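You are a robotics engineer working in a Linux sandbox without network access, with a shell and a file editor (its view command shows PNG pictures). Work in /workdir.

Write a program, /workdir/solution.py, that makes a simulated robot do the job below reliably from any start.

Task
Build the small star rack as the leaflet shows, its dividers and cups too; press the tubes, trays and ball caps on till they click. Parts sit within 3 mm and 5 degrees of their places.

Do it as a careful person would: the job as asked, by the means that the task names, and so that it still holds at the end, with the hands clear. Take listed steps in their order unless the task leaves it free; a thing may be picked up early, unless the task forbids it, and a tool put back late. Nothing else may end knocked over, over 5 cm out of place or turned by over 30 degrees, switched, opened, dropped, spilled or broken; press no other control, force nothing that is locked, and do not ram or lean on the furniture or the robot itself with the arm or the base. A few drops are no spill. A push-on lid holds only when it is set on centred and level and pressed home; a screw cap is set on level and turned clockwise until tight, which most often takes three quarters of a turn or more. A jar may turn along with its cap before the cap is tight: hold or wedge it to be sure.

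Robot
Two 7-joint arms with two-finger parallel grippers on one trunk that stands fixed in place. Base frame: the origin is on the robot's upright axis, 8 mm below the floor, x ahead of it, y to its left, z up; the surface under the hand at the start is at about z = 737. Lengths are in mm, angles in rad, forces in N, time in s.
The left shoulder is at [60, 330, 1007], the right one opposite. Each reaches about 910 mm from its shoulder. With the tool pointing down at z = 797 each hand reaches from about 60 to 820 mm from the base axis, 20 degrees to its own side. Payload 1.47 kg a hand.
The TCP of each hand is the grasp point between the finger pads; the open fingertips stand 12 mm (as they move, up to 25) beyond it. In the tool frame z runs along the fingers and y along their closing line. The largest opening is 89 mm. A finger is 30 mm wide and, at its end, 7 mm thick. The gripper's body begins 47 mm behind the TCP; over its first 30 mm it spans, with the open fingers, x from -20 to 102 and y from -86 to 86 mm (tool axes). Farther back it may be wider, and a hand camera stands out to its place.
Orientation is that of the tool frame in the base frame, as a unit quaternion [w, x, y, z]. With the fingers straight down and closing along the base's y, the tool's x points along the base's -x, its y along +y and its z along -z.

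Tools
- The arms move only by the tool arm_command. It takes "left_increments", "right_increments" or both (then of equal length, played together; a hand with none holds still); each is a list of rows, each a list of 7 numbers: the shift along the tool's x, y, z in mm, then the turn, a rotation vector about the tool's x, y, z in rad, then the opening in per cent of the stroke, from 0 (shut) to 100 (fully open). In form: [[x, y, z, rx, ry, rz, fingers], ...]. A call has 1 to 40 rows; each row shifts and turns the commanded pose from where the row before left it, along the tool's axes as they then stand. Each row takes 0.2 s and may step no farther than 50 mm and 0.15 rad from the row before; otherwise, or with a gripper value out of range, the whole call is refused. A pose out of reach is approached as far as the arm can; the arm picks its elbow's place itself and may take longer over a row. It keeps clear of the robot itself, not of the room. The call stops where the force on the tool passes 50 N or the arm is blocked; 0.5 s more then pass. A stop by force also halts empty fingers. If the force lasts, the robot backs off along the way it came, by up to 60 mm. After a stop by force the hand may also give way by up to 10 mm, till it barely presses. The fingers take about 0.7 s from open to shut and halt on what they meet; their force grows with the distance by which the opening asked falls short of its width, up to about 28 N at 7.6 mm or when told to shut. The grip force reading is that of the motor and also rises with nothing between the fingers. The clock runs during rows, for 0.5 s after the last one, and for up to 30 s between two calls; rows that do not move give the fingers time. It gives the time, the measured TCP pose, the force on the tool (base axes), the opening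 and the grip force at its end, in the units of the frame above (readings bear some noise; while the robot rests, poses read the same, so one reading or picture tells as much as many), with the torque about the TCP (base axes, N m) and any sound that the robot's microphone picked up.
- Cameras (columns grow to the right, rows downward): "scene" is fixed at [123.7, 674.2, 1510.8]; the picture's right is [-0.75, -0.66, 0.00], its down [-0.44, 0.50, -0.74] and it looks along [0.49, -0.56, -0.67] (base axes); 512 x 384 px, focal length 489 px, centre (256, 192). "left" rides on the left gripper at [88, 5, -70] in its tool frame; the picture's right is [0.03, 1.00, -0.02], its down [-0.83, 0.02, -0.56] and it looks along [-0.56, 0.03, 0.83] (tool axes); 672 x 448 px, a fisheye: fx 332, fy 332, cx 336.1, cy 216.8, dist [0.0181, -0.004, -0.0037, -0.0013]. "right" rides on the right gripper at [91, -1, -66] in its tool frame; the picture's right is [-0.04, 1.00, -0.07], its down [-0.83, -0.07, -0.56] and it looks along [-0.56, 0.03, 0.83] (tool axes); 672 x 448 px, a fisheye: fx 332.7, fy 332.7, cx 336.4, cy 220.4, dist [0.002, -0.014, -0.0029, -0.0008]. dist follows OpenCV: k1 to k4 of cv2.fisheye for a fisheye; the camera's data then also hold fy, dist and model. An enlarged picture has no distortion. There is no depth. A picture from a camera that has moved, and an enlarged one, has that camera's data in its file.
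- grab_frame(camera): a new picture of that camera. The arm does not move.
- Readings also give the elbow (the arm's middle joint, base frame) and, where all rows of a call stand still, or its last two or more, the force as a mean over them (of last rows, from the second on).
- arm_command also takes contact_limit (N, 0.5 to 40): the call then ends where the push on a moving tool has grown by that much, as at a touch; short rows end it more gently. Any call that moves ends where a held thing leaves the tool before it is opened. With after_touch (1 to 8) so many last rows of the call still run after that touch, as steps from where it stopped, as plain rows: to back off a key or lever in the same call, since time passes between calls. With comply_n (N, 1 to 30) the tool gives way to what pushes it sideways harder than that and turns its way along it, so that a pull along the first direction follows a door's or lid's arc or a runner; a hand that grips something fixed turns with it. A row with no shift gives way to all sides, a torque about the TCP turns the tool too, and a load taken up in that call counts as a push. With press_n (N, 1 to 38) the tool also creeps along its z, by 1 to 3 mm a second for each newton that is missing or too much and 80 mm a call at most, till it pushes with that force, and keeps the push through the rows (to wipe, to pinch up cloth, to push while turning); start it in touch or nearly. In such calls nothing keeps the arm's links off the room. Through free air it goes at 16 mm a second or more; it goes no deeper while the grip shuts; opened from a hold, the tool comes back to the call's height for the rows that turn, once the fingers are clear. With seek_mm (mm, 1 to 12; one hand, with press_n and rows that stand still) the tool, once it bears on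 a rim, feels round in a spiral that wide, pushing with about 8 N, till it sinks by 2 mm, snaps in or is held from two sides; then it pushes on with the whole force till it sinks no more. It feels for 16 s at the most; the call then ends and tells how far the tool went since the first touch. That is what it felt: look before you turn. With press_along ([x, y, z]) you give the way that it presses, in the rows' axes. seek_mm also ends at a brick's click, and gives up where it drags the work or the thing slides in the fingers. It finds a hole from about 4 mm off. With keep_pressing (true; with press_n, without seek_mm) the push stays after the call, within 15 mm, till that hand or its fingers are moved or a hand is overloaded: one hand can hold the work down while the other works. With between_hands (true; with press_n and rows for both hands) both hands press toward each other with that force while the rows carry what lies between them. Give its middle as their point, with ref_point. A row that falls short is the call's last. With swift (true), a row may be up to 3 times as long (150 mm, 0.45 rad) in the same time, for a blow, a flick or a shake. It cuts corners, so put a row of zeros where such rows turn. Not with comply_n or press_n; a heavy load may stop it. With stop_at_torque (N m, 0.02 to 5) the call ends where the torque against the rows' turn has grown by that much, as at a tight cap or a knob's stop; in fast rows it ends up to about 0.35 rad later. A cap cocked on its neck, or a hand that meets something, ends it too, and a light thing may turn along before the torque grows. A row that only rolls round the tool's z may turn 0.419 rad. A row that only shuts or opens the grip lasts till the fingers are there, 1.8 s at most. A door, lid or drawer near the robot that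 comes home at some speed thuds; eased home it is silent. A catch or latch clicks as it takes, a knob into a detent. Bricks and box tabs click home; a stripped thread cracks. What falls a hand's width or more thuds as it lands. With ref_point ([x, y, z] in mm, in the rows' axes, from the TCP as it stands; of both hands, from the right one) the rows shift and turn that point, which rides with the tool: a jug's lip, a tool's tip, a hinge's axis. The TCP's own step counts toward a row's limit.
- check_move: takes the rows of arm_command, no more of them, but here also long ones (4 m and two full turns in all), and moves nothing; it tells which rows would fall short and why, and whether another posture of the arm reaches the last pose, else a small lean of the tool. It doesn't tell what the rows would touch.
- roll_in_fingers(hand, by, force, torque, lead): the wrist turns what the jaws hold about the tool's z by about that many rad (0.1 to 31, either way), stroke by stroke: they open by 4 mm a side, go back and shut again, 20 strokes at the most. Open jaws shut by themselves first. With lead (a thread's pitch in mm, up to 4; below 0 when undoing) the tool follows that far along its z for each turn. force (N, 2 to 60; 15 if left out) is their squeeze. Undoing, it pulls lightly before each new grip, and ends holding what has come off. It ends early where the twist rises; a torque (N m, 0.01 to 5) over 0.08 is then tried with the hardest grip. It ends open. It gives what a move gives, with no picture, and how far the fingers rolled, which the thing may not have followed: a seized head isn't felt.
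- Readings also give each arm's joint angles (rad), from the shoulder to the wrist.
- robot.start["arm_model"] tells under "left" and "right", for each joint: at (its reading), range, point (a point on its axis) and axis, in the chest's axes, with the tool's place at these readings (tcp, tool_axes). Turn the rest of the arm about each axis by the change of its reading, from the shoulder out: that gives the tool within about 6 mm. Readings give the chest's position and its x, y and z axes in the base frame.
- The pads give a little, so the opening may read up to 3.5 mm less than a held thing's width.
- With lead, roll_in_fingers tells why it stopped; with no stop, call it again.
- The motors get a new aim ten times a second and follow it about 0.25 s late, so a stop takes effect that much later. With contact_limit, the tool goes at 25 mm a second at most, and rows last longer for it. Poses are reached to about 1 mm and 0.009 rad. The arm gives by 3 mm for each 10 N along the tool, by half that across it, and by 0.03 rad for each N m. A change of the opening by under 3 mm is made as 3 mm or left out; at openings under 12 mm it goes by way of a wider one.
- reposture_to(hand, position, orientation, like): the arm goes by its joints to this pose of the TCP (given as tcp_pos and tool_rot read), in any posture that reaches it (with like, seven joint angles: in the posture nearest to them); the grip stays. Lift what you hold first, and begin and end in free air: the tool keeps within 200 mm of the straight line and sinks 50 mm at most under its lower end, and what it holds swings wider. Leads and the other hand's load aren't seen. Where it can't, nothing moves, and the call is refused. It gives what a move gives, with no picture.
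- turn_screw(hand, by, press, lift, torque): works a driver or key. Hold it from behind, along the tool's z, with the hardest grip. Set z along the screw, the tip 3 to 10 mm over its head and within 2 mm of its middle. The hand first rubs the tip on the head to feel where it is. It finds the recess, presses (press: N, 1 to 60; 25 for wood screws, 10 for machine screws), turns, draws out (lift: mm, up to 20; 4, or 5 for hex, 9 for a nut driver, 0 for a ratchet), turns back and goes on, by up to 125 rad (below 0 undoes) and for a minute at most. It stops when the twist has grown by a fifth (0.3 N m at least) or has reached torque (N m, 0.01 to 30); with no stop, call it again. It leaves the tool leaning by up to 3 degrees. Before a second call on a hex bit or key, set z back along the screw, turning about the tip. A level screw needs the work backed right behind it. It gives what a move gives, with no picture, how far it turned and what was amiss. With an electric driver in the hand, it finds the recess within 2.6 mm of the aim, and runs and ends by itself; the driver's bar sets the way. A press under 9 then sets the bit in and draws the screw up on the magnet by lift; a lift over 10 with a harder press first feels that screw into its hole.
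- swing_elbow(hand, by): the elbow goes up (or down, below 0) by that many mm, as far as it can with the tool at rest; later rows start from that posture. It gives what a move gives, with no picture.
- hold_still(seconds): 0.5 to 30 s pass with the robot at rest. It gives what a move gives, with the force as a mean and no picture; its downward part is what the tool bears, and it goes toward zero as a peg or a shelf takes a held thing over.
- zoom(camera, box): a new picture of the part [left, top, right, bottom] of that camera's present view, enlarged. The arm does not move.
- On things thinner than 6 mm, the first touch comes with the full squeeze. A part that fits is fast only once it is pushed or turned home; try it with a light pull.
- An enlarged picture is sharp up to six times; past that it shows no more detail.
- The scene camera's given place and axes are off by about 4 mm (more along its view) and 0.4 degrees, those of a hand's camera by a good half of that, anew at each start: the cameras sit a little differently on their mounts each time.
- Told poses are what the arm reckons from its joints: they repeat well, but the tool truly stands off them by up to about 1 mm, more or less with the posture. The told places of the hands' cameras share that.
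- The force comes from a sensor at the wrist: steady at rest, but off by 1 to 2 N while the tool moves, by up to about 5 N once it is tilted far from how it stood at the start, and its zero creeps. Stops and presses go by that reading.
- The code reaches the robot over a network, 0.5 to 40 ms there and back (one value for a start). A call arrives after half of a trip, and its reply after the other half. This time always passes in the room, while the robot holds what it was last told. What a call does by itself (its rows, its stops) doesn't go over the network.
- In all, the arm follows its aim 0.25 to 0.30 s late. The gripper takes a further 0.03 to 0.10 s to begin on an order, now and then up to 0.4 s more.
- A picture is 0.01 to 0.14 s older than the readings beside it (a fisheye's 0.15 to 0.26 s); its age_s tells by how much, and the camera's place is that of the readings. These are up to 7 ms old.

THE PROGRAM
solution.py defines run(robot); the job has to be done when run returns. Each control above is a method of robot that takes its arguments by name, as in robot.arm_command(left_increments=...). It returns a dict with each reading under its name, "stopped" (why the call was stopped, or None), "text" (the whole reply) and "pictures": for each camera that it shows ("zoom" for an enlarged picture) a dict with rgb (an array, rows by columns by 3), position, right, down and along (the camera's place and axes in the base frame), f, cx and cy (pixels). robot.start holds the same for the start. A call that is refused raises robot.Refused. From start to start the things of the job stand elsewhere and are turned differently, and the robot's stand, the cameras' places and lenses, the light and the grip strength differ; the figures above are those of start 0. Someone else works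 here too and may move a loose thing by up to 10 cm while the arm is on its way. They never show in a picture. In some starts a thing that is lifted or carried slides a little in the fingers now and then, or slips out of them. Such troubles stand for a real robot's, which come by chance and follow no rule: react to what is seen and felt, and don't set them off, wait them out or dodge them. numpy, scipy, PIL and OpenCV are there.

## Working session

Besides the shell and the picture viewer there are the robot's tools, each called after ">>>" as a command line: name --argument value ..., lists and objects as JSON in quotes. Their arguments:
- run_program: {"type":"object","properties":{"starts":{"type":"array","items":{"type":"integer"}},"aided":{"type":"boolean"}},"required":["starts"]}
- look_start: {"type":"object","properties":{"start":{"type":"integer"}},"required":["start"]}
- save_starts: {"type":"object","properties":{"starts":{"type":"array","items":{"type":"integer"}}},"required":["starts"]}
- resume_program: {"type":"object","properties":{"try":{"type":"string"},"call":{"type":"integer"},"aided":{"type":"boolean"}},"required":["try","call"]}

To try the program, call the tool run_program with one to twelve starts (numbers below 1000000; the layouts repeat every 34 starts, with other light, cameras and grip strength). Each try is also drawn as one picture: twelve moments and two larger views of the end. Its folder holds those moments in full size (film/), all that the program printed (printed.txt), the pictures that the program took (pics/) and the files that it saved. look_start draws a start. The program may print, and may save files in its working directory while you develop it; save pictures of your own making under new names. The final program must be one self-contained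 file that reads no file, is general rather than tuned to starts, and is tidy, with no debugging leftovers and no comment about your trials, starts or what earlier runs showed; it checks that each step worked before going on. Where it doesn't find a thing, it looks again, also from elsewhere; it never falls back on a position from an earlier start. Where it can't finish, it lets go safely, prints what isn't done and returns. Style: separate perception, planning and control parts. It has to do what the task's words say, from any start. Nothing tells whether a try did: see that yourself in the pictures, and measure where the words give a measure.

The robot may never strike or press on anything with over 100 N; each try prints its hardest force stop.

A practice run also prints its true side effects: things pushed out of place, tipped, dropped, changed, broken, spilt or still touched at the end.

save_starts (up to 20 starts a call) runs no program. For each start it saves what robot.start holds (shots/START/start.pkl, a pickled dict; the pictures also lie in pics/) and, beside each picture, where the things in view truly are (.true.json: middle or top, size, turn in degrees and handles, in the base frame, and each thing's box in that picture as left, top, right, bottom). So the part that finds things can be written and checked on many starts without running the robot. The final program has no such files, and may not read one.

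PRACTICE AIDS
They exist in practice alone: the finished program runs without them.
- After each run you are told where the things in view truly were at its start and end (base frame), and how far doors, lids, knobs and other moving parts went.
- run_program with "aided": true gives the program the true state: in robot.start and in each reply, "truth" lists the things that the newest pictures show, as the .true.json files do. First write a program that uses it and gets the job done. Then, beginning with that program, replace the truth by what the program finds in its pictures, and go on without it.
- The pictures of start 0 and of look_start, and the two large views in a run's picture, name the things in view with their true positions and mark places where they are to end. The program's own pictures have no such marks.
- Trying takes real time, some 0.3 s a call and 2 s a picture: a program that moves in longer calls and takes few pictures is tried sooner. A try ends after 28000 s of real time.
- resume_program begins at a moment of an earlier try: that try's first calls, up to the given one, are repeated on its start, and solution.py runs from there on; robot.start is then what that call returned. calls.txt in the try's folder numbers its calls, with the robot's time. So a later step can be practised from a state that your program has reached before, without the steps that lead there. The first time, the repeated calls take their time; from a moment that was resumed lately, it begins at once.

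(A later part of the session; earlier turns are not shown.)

```bash
cd /workdir; ls; ls src dev runs; cat runs/008_start0/printed.txt | cut -c1-400 | head -120
```

```text
dev
mont.py
pics
runs
shots
solution.py
src
start0
tmp
dev:
dims2.py
dims3.py
dims4.py
dims5.py
dims6.py
dims7.py
dims_tray.py
dv.py
rect.py
x1.py
x2.py
xlib.py
xlib2.py

runs:
002_start1
003_start0
004_start0
005_start0
006_start0
007_start12
007_start5
008_start0

src:
10_geometry.py
20_models.py
30_fitting.py
cal [-1.09 -2.18  1.41] 0.8034875392913818
cal [-3.47 -0.19  0.8 ] 0.8251960873603821
{'stopped': None, 'text': 'left hand would fall short: row 2 (row 2: the arm is stretched; short by 181.0 mm and 0.0 rad; no clear posture reaches the last pose from here)', 'left hand would fall short': 'row 2 (row 2: the arm is stretched; short by 181.0 mm and 0.0 rad; no clear posture reaches the last pose from here)', 'truth': [{'name': 'pink star tray', 'centre': [632.0, -16.0, 775.0], 'size'
[[-0.13 -0.43  0.47 -0.27  0.16 -0.11 -0.02 -0.29 -0.09  0.13  0.24 -0.2  -0.25  0.66  0.41  0.23  0.12 -0.37  0.32 -0.28 -0.24  0.26  0.27  0.08]
 [ 0.03  0.87  0.72 -0.16 -0.04 -0.09  0.66  0.23  0.54  0.39 -0.2   0.39 -0.08  0.38  0.2   0.24  0.02  0.33  0.83  0.32  0.59  0.46  0.34 -0.12]
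 [ 0.3  -0.2   0.5  -0.1   0.1   0.3   0.2  -0.6   0.   -0.4  -0.2   0.    0.6   0.2   0.1  -0.2   0.2  -0.3  -0.6   0.4   0.1   0.2   0.3   0.1 ]
 [ 0.    0.    0.    0.    0.    0.    0.    0.    0.    0.    0.    0.    0.    0.    0.    0.    0.    0.    0.    0.    0.    0.    0.    0.  ]
 [-0.11  0.   -0.11  0.    0.    0.    0.    0.    0.    0.    0.    0.    0.    0.    0.    0.    0.    0.    0.    0.    0.    0.    0.    0.  ]
 [ 0.    0.    0.    0.    0.    0.    0.    0.    0.    0.    0.    0.    0.    0.    0.    0.    0.    0.    0.    0.    0.    0.    0.    0.  ]]
   tray [631.53 -15.84 744.8 ] [ 0.3   0.09 98.56] 0.79 500
grip t 28.3 at [518.9   0.7 950.1] err [ 0.08 -0.12  0.1 ] [0. 0. 0.] F [0.  0.2 0.3] op 16.0 0.1 None [] ['left_mean force', 'right_mean force', "left joints allow a turn about the tool's z of"]
   divider [446.87  55.11 745.09] [  -0.     -0.   -178.04] 0.8 404
   divider [446.37  54.75 745.4 ] [  -0.      0.   -178.78] 0.85 459
down t 36.8 at [456.2  54.2 811.7] err [ 9.83 -0.55 17.3 ] [-0.32 -1.38  0.56] F [ 5.4  5.5 25.1] op 16.8 2.2 None [] ["left joints allow a turn about the tool's z of"]
grip t 38.2 at [456.8  55.7 808.3] err [ 0.6  1.5 -3.4] [-0.34 -0.12 -0.  ] F [ 8.1  4.1 18. ] op 0.0 22.2 None [] ['left_mean force', 'right_mean force', "left joints allow a turn about the tool's z of"]
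lift t 39.1 at [448.   55.1 873.9] err [ -8.8  -0.6 -14.4] [ 0.66  1.5  -0.46] F [0.2 0.4 0.1] op 0.0 22.8 stopped in row 2 (left hand): the held thing left the tool; the commanded pose is now the measured one ['stopped in row 2 (left hand): the held thing left the tool; the commanded pose is now the measured one'] ["left joints allow a turn about the tool's z of", 'stopped in row 2 (left hand)']
   in hand divider [ 1.    0.06 -4.17] [-0.08  2.2  -0.24] 0.21 425
   in hand divider [ 1.35 -0.05  1.47] [-0.36 -2.97 -0.15] 0.22 425
   tray [632.38 -15.81 745.74] [-0.23  0.11 98.53] 0.85 500
over t 44.2 at [625.3  36.5 861.7] err [ 0.24 -0.1   0.47] [0.03 0.01 0.07] F [0.1 0.  0.1] op 0.0 22.3 None [] ["left joints allow a turn about the tool's z of"]
insert t 46.4 at [624.9  36.4 823.5] err [-0.16 -0.2   0.27] [ 0.1   0.1  -0.02] F [ 0.2  0.2 -0.1] op 0.0 23.2 None [] ["left joints allow a turn about the tool's z of"]
   depth left -1.755093449861306
grip t 47.4 at [624.9  36.4 823.7] err [-0.16 -0.2   0.47] [ 0.03  0.01 -0.02] F [0.2 0.2 0.2] op 16.0 0.1 None [] ['left_mean force', 'right_mean force', "left joints allow a turn about the tool's z of"]
   divider [627.34  28.21 761.69] [ -0.11  -0.22 -81.41] 0.29 459
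[626.42  23.8  761.59]
grip t 49.5 at [624.6  36.5 884.4] err [-0.46 -0.1   1.17] [ 0.03  0.01 -0.02] F [0.4 0.4 0.3] op 28.0 0.1 None [] ['left_mean force', 'right_mean force', "left joints allow a turn about the tool's z of"]
   tube [484.9  194.67 746.43] [ -0.01  -0.01 -14.99] 0.92 257
down t 54.9 at [488.6 193.7 825.1] err [ 3.7  -0.97  8.67] [-0.23 -0.34  0.03] F [ 1.   0.5 12.8] op 32.4 5.6 None [] ["left joints allow a turn about the tool's z of"]
grip t 55.8 at [487.3 194.3 822.1] err [-1.3  0.6 -3. ] [ 0.41 -0.08  0.  ] F [0.4 0.5 9.6] op 29.6 20.0 None [] ['left_mean force', 'right_mean force', "left joints allow a turn about the tool's z of"]
lift t 56.8 at [484.7 195.2 900.6] err [ -2.6   0.9 -21.5] [-0.07  0.47  0.  ] F [ 0.4 -0.5  0. ] op 26.0 20.8 stopped in row 3 (left hand): the held thing left the tool; the commanded pose is now the measured one ['stopped in row 3 (left hand): the held thing left the tool; the commanded pose is now the measured one'] ["left joints allow a turn about the tool's z of", 'stopped in row 3 (left hand
   in hand tube [-3.48  0.25 -2.69] [ 0.03 -2.9  -0.01] 0.34 256
   in hand tube [-0.63  0.19 -2.78] [ 0.06  1.39 -0.07] 0.43 256
   tray [631.91 -15.95 745.01] [ 0.11  0.04 98.64] 0.85 500
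over t 60.4 at [675.6  76.2 880.7] err [-0.53 -0.02 -0.67] [-0.03 -0.05  0.11] F [0.1 0.3 0.1] op 26.0 20.6 None [] ["left joints allow a turn about the tool's z of"]
insert t 62.2 at [676.3  75.8 863.1] err [ 0.17 -0.42 -0.27] [-0.03 -0.28  0.11] F [0.3 0.  0.5] op 26.0 21.4 None [] ["left joints allow a turn about the tool's z of"]
   depth left -3.263601874748815
push t 63.4 at [675.8  75.7 862.2] err [-0.33 -0.52  0.33] [-0.03 -0.28  0.11] F [ 0.2 -0.1  0.3] op 26.0 21.1 None [] ['left_mean force', 'right_mean force', "left joints allow a turn about the tool's z of"]
   depth left -4.163601874748792
push t 64.5 at [676.2  76.  860.2] err [ 0.07 -0.22 -0.17] [-0.03 -0.28  0.11] F [0.6 0.1 0.3] op 26.0 20.9 None [] ['left_mean force', 'right_mean force', "left joints allow a turn about the tool's z of"]
   depth left -6.163601874748792
push t 65.7 at [676.   75.9 859.5] err [-0.13 -0.32  0.63] [-0.03 -0.28  0.11] F [0.3 0.4 0.5] op 26.0 21.0 None [] ['left_mean force', 'right_mean force', "left joints allow a turn about the tool's z of"]
   depth left -6.863601874748838
push t 66.8 at [676.   75.6 857.2] err [-0.13 -0.62 -0.17] [-0.03 -0.28  0.11] F [0.2 0.3 0.6] op 26.0 20.9 None [] ['left_mean force', 'right_mean force', "left joints allow a turn about the tool's z of"]
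   depth left -9.163601874748792
push t 68.0 at [676.2  75.8 856.2] err [ 0.07 -0.42  0.33] [-0.03 -0.28  0.11] F [0.2 0.5 0.7] op 26.0 20.8 None [] ['left_mean force', 'right_mean force', "left joints allow a turn about the tool's z of"]
   depth left -10.163601874748792
push t 69.2 at [676.2  75.7 854.1] err [ 0.07 -0.52 -0.27] [-0.03 -0.28  0.11] F [-0.1 -0.1  0.4] op 26.0 20.9 None [] ['left_mean force', 'right_mean force', "left joints allow a turn about the tool's z of"]
   depth left -12.263601874748815
push t 70.3 at [676.2  75.8 853.2] err [ 0.07 -0.42  0.33] [-0.03 -0.28  0.11] F [0.  0.  0.5] op 26.0 20.7 None [] ['left_mean force', 'right_mean force', "left joints allow a turn about the tool's z of"]
   depth left -13.163601874748792
push t 71.5 at [676.3  75.6 851.4] err [ 0.17 -0.62  0.03] [-0.03 -0.28  0.11] F [0.5 0.3 0.2] op 26.0 21.4 None [] ['left_mean force', 'right_mean force', "left joints allow a turn about the tool's z of"]
   depth left -14.96360187474886
push t 72.7 at [675.9  76.5 849.5] err [-0.23  0.28 -0.37] [-0.03 -0.28  0.11] F [ 0.4  0.6 -0.2] op 26.0 21.0 None [] ['left_mean force', 'right_mean force', "left joints allow a turn about the tool's z of"]
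   depth left -16.863601874748838
push t 73.8 at [675.8  76.6 848.4] err [-0.33  0.38  0.03] [-0.03 -0.28  0.11] F [ 0.1  0.1 -0.3] op 26.0 21.1 None [] ['left_mean force', 'right_mean force', "left joints allow a turn about the tool's z of"]
   depth left -17.96360187474886
   in hand tube [-0.62  0.    0.66] [-0.08  0.89  0.01] 0.52 256
grip t 75.5 at [675.9  76.5 848.5] err [-0.23  0.28  0.13] [-0.03 -0.28  0.11] F [ 0.   0.2 -0.3] op 28.0 0.0 None [] ['left_mean force', 'right_mean force', "left joints allow a turn about the tool's z of"]
off t 77.0 at [675.7  76.4 886.9] err [-0.43  0.18 -1.47] [-0.03 -0.28  0.11] F [0.  0.4 0.3] op 28.0 0.1 None [] ["left joints allow a turn about the tool's z of"]
   tube [681.18  83.01 790.9 ] [ -0.     0.   -59.81] 0.24 225
[678.09  80.04 792.98]
grip t 78.9 at [675.6  76.5 887.9] err [-0.53  0.28 -0.47] [-0.03 -0.28  0.11] F [0.3 0.5 0.1] op 28.0 0.0 None [] ['left_mean force', 'right_mean force', "left joints allow a turn about the tool's z of"]
   tube [466.55 297.45 745.9 ] [  -0.01    0.02 -154.  ] 0.89 256
down t 84.5 at [466.5 297.4 816.5] err [-0.05 -0.05  0.6 ] [-0.04  0.11 -0.08] F [0.6 0.1 0. ] op 28.0 0.0 None [] ["left joints allow a turn about the tool's z of"]
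grip t 85.4 at [466.4 297.5 816.5] err [-0.15  0.05  0.6 ] [ 0.    0.   -0.08] F [ 0.6  0.  -0.2] op 16.0 27.7 None [] ['left_mean force', 'right_mean force', "left joints allow a turn about the tool's z of"]
lift t 86.6 at [465.9 297.2 915.9] err [-0.65 -0.25 -0.  ] [-0.04  0.11 -0.08] F [0.1 0.4 0. ] op 16.0 27.6 None [] ["left joints allow a turn about the tool's z of"]
   in hand tube [-0.72 -0.02  0.33] [0.31 0.63 0.  ] 0.84 167
   in hand tube [ 0.19  0.13 -0.28] [ 0.02 -0.36 -0.02] 0.92 167
   tray [631.82 -15.74 744.77] [ 0.19  0.16 98.61] 0.79 500
over t 90.4 at [558.3  62.  878.2] err [-0.54 -0.11 -0.5 ] [-0.01 -0.07  0.11] F [ 0.2  0.3 -0.5] op 16.0 27.8 None [] ["left joints allow a turn about the tool's z of"]
insert t 92.2 at [558.7  61.8 865.5] err [-0.14 -0.31  4.8 ] [-0.01 -0.18  0.11] F [0.5 0.  0.6] op 16.0 28.2 stopped in row 6 (left hand): the force on the tool changed by as much as was asked; the commanded pose now lies on the row's line, as far along as the tool got ["stopped in row 6 (left hand): the force on the tool changed by as much as was asked; the commanded pose now lies on the row's l
   depth left 1.802256583096323
press10 t 94.0 at [560.1  61.4 865.4] err [ 1.4 -0.4 -0.1] [ 0.   -0.23 -0.  ] F [-1.   1.1  9.6] op 16.0 28.2 None [] ['left_mean force', 'right_mean force', "left joints allow a turn about the tool's z of"]
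   depth left 1.7064225098889665
press20 t 95.8 at [563.1  61.  864. ] err [ 3.  -0.4 -1.4] [-0.11 -0.46  0.11] F [-1.3  3.2 20. ] op 16.0 27.9 None [] ['left_mean force', 'right_mean force', "left joints allow a turn about the tool's z of"]
   depth left 0.3179572823712533
press30 t 97.5 at [563.3  60.5 856.9] err [ 0.2 -0.5 -7.1] [-0.23 -0.23 -0.12] F [-3.3  3.8 24.8] op 16.0 28.0 None ['heard: snap'] ['left_mean force', 'right_mean force', "left joints allow a turn about the tool's z of", 'heard']
   depth left -6.774033203671138
press38 t 99.3 at [565.1  60.6 844.8] err [  1.8   0.1 -12.1] [-0.12 -0.34  0.11] F [-4.5  5.5 33. ] op 16.0 28.0 None [] ['left_mean force', 'right_mean force', "left joints allow a turn about the tool's z of"]
   depth left -18.85992254871576
   in hand tube [ 3.84  0.07 -2.02] [-0.49  0.23  0.04] 0.56 170
grip t 101.4 at [564.8  60.5 844.5] err [-0.3 -0.1 -0.3] [ 0.   -0.11  0.  ] F [ 0.   0.2 -0.1] op 27.6 0.2 None [] ['left_mean force', 'right_mean force', "left joints allow a turn about the tool's z of"]
off t 102.4 at [559.3  61.7 860.9] err [ -5.8   1.1 -23.9] [0.57 1.26 0.01] F [0.8 0.2 0.4] op 27.6 0.0 None [] ["left joints allow a turn about the tool's z of"]
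   tube [561.71  60.06 794.66] [  0.    -0.01 161.09] 0.94 256
[559.51  62.29 793.05]
```

```bash
cd /workdir; cat src/10_geometry.py src/20_models.py
```

```text
import itertools
import math

import cv2
import numpy as np
from scipy import ndimage
from scipy.spatial.transform import Rotation

# ======================================================================================
# GEOMETRY: poses are 4x4 matrices, lengths are in mm, angles in rad
# ======================================================================================

X, Y, Z = np.eye(3)
DEG = math.pi / 180


def pose(place=(0, 0, 0), axes=None):
    result = np.eye(4)
    result[:3, 3] = place
    if axes is not None:
        result[:3, :3] = axes
    return result


def turn(vector):
    """Rotation matrix of a rotation vector."""
    return cv2.Rodrigues(np.array(vector, float))[0]


def turn_of(axes):
    """Rotation vector of a rotation matrix."""
    return Rotation.from_matrix(axes[:3, :3]).as_rotvec()


def level_pose(x, y, z, yaw=0.0):
    return pose((x, y, z), turn(Z * yaw))


def inverse(t):
    return pose(-t[:3, :3].T @ t[:3, 3], t[:3, :3].T)


def apply(t, points):
    return np.asarray(points, float) @ t[:3, :3].T + t[:3, 3]


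def shifted(t, shift):
    return pose(t[:3, 3] + shift, t[:3, :3])


def length(vectors):
    return np.sqrt(np.sum(np.square(vectors), axis=-1))


def unit(vectors):
    vectors = np.asarray(vectors, float)
    return vectors / np.maximum(length(vectors), 1e-9)[..., None]


def angle_between(a, b):
    return math.atan2(length(np.cross(a, b)), float(np.dot(a, b)))


def swing(a, b):
    """The smallest rotation that takes direction a to direction b."""
    axis = np.cross(a, b)
    if length(axis) < 1e-9:
        axis = np.cross(a, X if abs(a[0]) < 0.9 else Y)
    return turn(unit(axis) * angle_between(a, b))


def yaw_of(t):
    return math.atan2(t[1, 0], t[0, 0])


def tilt_of(t):
    return angle_between(t[:3, 2], Z)


def wrap(angle, period=2 * math.pi):
    return (angle + period / 2) % period - period / 2


def between(a, b, share):
    """The pose that lies a share of the way from a to b."""
    return pose(a[:3, 3] + share * (b[:3, 3] - a[:3, 3]), a[:3, :3] @ turn(share * turn_of(a[:3, :3].T @ b[:3, :3])))


def gap_between(a, b):
    """Distance and angle between two poses."""
    return float(length(a[:3, 3] - b[:3, 3])), float(length(turn_of(a[:3, :3].T @ b[:3, :3])))


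def grid(*ranges):
    return np.stack(np.meshgrid(*ranges, indexing="ij"), -1).reshape(-1, len(ranges))


def steps(reach, step):
    """Evenly spaced values from -reach to reach, with 0 among them."""
    count = math.ceil(reach / step - 1e-9)
    return np.linspace(-reach, reach, 2 * count + 1)


class Shape:
    """Solids (boxes, rods and balls) for hiding and clearance, and edges for fitting to pictures."""

    def __init__(self):
        self.frames = np.zeros((0, 4, 4))
        self.halves = np.zeros((0, 3))
        self.rounds = np.zeros((0, 3), bool)
        self.points = np.zeros((0, 3))
        self.tangents = np.zeros((0, 3))
        self.flanks = []
        self.domes = []

    def solid(self, centre, half, round_axes=(0, 0, 0), axes=None):
        self.frames = np.concatenate([self.frames, [pose(centre, axes)]])
        self.halves = np.vstack([self.halves, half])
        self.rounds = np.vstack([self.rounds, np.array(round_axes, bool)])
        return self

    def box(self, xs, ys, zs):
        spans = np.array([xs, ys, zs], float)
        return self.solid(spans.mean(1), np.abs(spans[:, 1] - spans[:, 0]) / 2)

    def rod(self, x, y, zs, radius, outlined=True):
        if outlined:
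            self.flanks.append((np.array([x, y, zs[0]], float), np.array([x, y, zs[1]], float), radius))
        return self.solid((x, y, np.mean(zs)), (radius, radius, abs(zs[1] - zs[0]) / 2), (1, 1, 0))

    def ball(self, centre, radius):
        self.domes.append((np.array(centre, float), radius))
        return self.solid(centre, [radius] * 3, (1, 1, 1))

    def edge(self, corners, closed=False, spacing=1.0):
        corners = np.array(corners, float)
        ends = np.roll(corners, -1, 0) if closed else corners[1:]
        for a, b in zip(corners, ends):
            count = max(1, round(length(b - a) / spacing))
            shares = (np.arange(count) + 0.5) / count
            self.points = np.vstack([self.points, a + shares[:, None] * (b - a)])
            self.tangents = np.vstack([self.tangents, np.tile(unit(b - a), (count, 1))])
        return self

    def ring(self, x, y, z, radius, count=40):
        angles = np.arange(count) * 2 * math.pi / count
        outward = np.outer(np.cos(angles), X) + np.outer(np.sin(angles), Y)
        self.points = np.vstack([self.points, (x, y, z) + radius * outward])
        self.tangents = np.vstack([self.tangents, np.cross(Z, outward)])
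        return self

    def add(self, other, at):
        self.frames = np.concatenate([self.frames, at @ other.frames])
        self.halves = np.vstack([self.halves, other.halves])
        self.rounds = np.vstack([self.rounds, other.rounds])
        self.points = np.vstack([self.points, apply(at, other.points)])
        self.tangents = np.vstack([self.tangents, other.tangents @ at[:3, :3].T])
        self.flanks += [(apply(at, a), apply(at, b), radius) for a, b, radius in other.flanks]
        self.domes += [(apply(at, centre), radius) for centre, radius in other.domes]
        return self

    def _local(self, points):
        """Points in the frame of each solid: solids by points by 3."""
        return (points[None] - self.frames[:, None, :3, 3]) @ self.frames[:, :3, :3]

    def distance(self, points):
        """Signed distance of each point from the nearest solid."""
        if not len(self.frames):
            return np.full(len(points), np.inf)
        local = self._local(points)
        rounds = self.rounds[:, None]
        radial = length(local * rounds)[..., None] - self.halves[:, None, :1]
        excess = np.where(rounds, np.where(X > 0, radial, -np.inf), np.abs(local) - self.halves[:, None])
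        return (length(np.maximum(excess, 0)) + np.minimum(excess.max(-1), 0)).min(0)

    def hides(self, points, eye, grow=-0.12):
        """Whether a solid, grown by that much, lies between each point and the eye."""
        if not len(self.frames):
            return np.zeros(len(points), bool)
        start = self._local(points)
        way = self._local(eye[None]) - start
        way[np.abs(way) < 1e-9] = 1e-9
        halves = np.maximum(self.halves[:, None] + grow, 0.01)
        near, far = (-halves - start) / way, (halves - start) / way
        enter, leave = np.minimum(near, far).max(-1), np.maximum(near, far).min(-1)
        start, way = start * self.rounds[:, None], way * self.rounds[:, None]
        a, b = (way * way).sum(-1) + 1e-12, (start * way).sum(-1)
        square = b * b - a * ((start * start).sum(-1) - halves[..., 0] ** 2)
        root = np.sqrt(np.maximum(square, 0))
        enter, leave = np.maximum(enter, (-b - root) / a), np.minimum(leave, (-b + root) / a)
        return ((square > 0) & (np.maximum(enter, 0) < np.minimum(leave, 1))).any(0)

    def outline(self, eye):
        """Points and tangents of all edges, with the contours of round solids as seen from the eye."""
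        points, tangents = [self.points], [self.tangents]
        for a, b, radius in self.flanks:
            axis = unit(b - a)
            across = eye - a - axis * np.dot(eye - a, axis)
            ratio = radius / max(length(across), 1e-9)
            if ratio < 0.9:
                count = max(2, round(length(b - a)))
                line = a + np.outer((np.arange(count) + 0.5) / count, b - a) + radius * ratio * unit(across)
                side = radius * math.sqrt(1 - ratio ** 2) * np.cross(axis, unit(across))
                points += [line + side, line - side]
                tangents.append(np.tile(axis, (2 * count, 1)))
        for centre, radius in self.domes:
            ratio = min(radius / length(eye - centre), 0.9)
            rim = Shape().ring(0, 0, radius * ratio, radius * math.sqrt(1 - ratio ** 2), 64)
            axes = swing(Z, unit(eye - centre))
            points.append(centre + rim.points @ axes.T)
            tangents.append(rim.tangents @ axes.T)
        return np.vstack(points), np.vstack(tangents)

    def skin(self, spacing):
        """Points spread over the surface of every solid."""
        points = []
        for frame, half, rounds in zip(self.frames, self.halves, self.rounds):
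            local = grid(*[np.linspace(-1, 1, max(2 + r, math.ceil(2 * h / spacing) + 1)) for h, r in zip(half, rounds)])
            local = local[np.abs(local).max(1) > 0.999]
            if rounds.any():
                local[:, rounds] = unit(local[:, rounds]) * np.abs(local[:, rounds]).max(1)[:, None]
            points.append(apply(frame, local * half))
        return np.vstack(points)


# ======================================================================================
# MODELS: the kit and the hand. A part's origin is the middle of its foot, its z points up.
# ======================================================================================

POSTS = np.array([(88.0, 60.0), (-88.0, 60.0), (-88.0, -60.0), (88.0, -60.0)])
PEG, FLOOR_TOP, RIM, TRAY_HEIGHT = 12.0, 16.0, 48.0, 60.0
SLOT_PITCH, RIB_TOP = 40.0, 44.0
TUBE_LENGTH, TUBE_RADIUS = 70.0, 8.0
TIER = RIM + TUBE_LENGTH - PEG
BALL_HEIGHT, BALL_RADIUS, SLEEVE_RADIUS = 17.5, 10.5, 8.35
DIVIDER_HEIGHT = 43.0
CUP_HEIGHT, HOOK_GAP_X, HOOK_UNDERSIDE, HOOK_LIP = 46.0, -21.5, 43.0, 31.0
BOARD_THICKNESS = 8.0
STROKE = 88.8


def star(centre, across, up, outer, inner):
    return [centre + (inner if k % 2 else outer) * (math.sin(k * math.pi / 5) * across + math.cos(k * math.pi / 5) * up)
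            for k in range(10)]


def rounded_rectangle(a, b, radius, centre=(0, 0, 0), first=X, second=Y):
    """Corners of a rounded rectangle with half sides a and b, starting on the side of +first."""
    corners = []
    for k, (u, v) in enumerate(((1, 1), (-1, 1), (-1, -1), (1, -1))):
        for angle in np.linspace(k, k + 1, 4) * math.pi / 2:
            corners.append(centre + (u * (a - radius) + radius * math.cos(angle)) * first
                           + (v * (b - radius) + radius * math.sin(angle)) * second)
    return corners


def tray_shape():
    shape = Shape().box((-88, 88), (-60, 60), (PEG, FLOOR_TOP))
    for x, y in POSTS:
        shape.rod(x, y, (PEG, RIM), 8).rod(x, y, (RIM, 58.5), 5).rod(x, y, (1.5, PEG), 5).rod(x, y, (0, TRAY_HEIGHT), 3.5, False)
        for z, radius in ((1.5, 5), (PEG, 8), (RIM, 8), (58.5, 5), (TRAY_HEIGHT, 3.5)):
            shape.ring(x, y, z, radius)
    for side in (-1, 1):
        shape.box((-88, 88), (side * 58.5, side * 61.5), (PEG, RIM)).box((side * 86.5, side * 89.5), (-60, 60), (PEG, RIM))
        for out, z in ((-1.5, FLOOR_TOP), (-1.5, RIM), (1.5, RIM), (1.5, PEG)):
            shape.edge([(-80, side * (60 + out), z), (80, side * (60 + out), z)])
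            shape.edge([(side * (88 + out), -52, z), (side * (88 + out), 52, z)])
        for out in (-1.5, 1.5):
            for x in (-60, -20, 20, 60):
                shape.edge(star(np.array((x, side * (60 + out), 32)), X, Z, 7.7, 3.3), True, 2.5)
            for y in (-33, 0, 33):
                shape.edge(star(np.array((side * (88 + out), y, 32)), Y, Z, 7.7, 3.3), True, 2.5)
        for x in (-SLOT_PITCH, 0, SLOT_PITCH):
            shape.box((x - 4.9, x + 4.9), (side * 53.5, side * 58.5), (FLOOR_TOP, RIB_TOP))
        for y in (-24.5, 24.5):
            shape.box((side * 86.5, side * 89.5), (y - 2.5, y + 2.5), (RIM, RIM + 4))
    for row in range(6):
        for column in range(7 - row % 2):
            centre = np.array((20 * (column - 3 + row % 2 / 2), 17.5 * (row - 2.5), FLOOR_TOP))
            shape.edge(star(centre, X, Y, 5.2, 2.0), True, 1.8)
    return shape


def tube_shape():
    shape = Shape().rod(0, 0, (0, TUBE_LENGTH), TUBE_RADIUS)
    for z in (0, TUBE_LENGTH):
        shape.ring(0, 0, z, TUBE_RADIUS, 50).ring(0, 0, z, 6.1, 24).ring(0, 0, z + (0.1 if z == 0 else -0.1), 5.5, 16)
    return shape


def cap_shape():
    shape = Shape().rod(0, 0, (0, 12), SLEEVE_RADIUS).ball((0, 0, BALL_HEIGHT), BALL_RADIUS)
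    return shape.ring(0, 0, 0, SLEEVE_RADIUS, 50).ring(0, 0, 0, 6.1, 24)


def divider_shape():
    half = [(56.5, 0), (57.9, 2), (57.9, 30), (20, 30), (15, DIVIDER_HEIGHT)]
    contour = half + [(-y, z) for y, z in half[::-1]]
    shape = Shape().box((-1.55, 1.55), (-57.9, 57.9), (0, 30)).box((-1.55, 1.55), (-15, 15), (30, DIVIDER_HEIGHT))
    shape.box((-1.55, 1.55), (-17.5, 17.5), (30, 36.5))
    for x in (-1.55, 1.55):
        shape.edge([(x, y, z) for y, z in contour], True)
    for y, z in contour:
        shape.edge([(-1.55, y, z), (1.55, y, z)])
    return shape


def cup_shape():
    """The hook is on the side of -x."""
    shape = Shape().box((-17.2, 17.2), (-26.3, 26.3), (0, 2))
    shape.edge(rounded_rectangle(19, 28, 5, Z * 45.3), True).edge(rounded_rectangle(17.2, 26.3, 3.5, Z * 45.5), True)
    shape.edge(rounded_rectangle(19, 28, 5, Z * 1.2), True)
    for side in (-1, 1):
        shape.box((side * 17.2, side * 19), (-24, 24), (0, 45.5)).box((-15, 15), (side * 26.3, side * 28), (0, 45.5))
        shape.edge([(-24, side * 20, HOOK_LIP), (-24, side * 20, HOOK_UNDERSIDE), (-19.5, side * 20, HOOK_UNDERSIDE)])
        for end in (-1, 1):
            shape.solid((side * 16.8, end * 25.8, 22.75), (0.9, 2.6, 22.75), axes=turn(Z * side * end * math.pi / 4))
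    shape.box((-26.6, -19), (-20, 20), (HOOK_UNDERSIDE, 45.5)).box((-26, -24), (-20, 20), (HOOK_LIP, HOOK_UNDERSIDE))
    shape.edge([(-20, -20, 45.5), (-26.6, -20, 45.5), (-26.6, 20, 45.5), (-20, 20, 45.5)])
    return shape.edge([(-26, -20, 43), (-26, -20, HOOK_LIP), (-26, 20, HOOK_LIP), (-26, 20, 43)])


SHAPES = {"tray": tray_shape(), "tube": tube_shape(), "cap": cap_shape(), "divider": divider_shape(), "cup": cup_shape()}


def fingertip(opening):
    """How far the fingertips stand beyond the TCP at an opening; they swing on 55 mm links."""
    return math.sqrt(55 ** 2 - (35.47 - (STROKE - opening) / 2) ** 2) - 30.04


def finger_shape(opening):
    """Both finger plates with their pads, in the tool frame."""
    shape, tip = Shape(), fingertip(opening)
    for side in (-1, 1):
        face, inner, outer = (side * (opening / 2 + depth) for depth in (0.0, 2.0, 7.0))
        shape.edge(rounded_rectangle(14.55, 20.4, 2.9, np.array((0, face, tip - 21.8)), X, Z), True)
        shape.box((-14.5, 14.5), (face, inner), (tip - 39.3, tip - 4.3)).box((-11.6, 11.6), (face, inner), (tip - 42.2, tip - 1.4))
        for y in (inner, outer):
            nose = rounded_rectangle(15.9, 21, 4, np.array((0, y, tip - 21)), X, Z)[:8]
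            shape.edge([(15.9, y, tip - 40)] + nose + [(-15.9, y, tip - 40)])
        shape.box((-15.9, 15.9), (inner, outer), (tip - 42, tip - 4)).box((-11.9, 11.9), (inner, outer), (tip - 4, tip))
        shape.box((-9.5, 9.5), (outer, side * (opening / 2 + 13.5)), (tip - 44, tip - 10))
        shape.flanks.append((np.array((11.9, inner, tip - 4)), np.array((11.9, outer, tip - 4)), 4.0))
    return shape


def hand_shape(opening, mount):
    """The whole hand as solids in the tool frame; mount is the pose of its camera there."""
    shape, tip = finger_shape(opening), fingertip(opening)
    elbow = np.array((44 + 0.42 * opening, -43 - 0.25 * opening))
    for side in (-1, 1):
        knuckle = np.array((opening / 2 + 11, tip - 44))
        span = elbow - knuckle
        centre = (knuckle + elbow) / 2
        shape.solid((0, side * centre[0], centre[1]), (14, length(span) / 2 + 9, 10),
                    axes=turn(X * side * math.atan2(span[1], span[0])))
    shape.box((-27, 27), (-52, 52), (-80, -47)).box((-35, 35), (-52, 52), (-148, -80)).box((-57, -34), (-18, 18), (-119, -77))
    shape.rod(0, 0, (-185, -148), 42, False).box((-12, 12), (-54, 54), (-175, -152))
    shape.solid(apply(mount, (0, 0, -14)), (13, 13, 12), axes=mount[:3, :3])
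    return shape.solid((60, mount[1, 3], -103), (34, 6, 6), axes=turn(Y * -32 * DEG))
```

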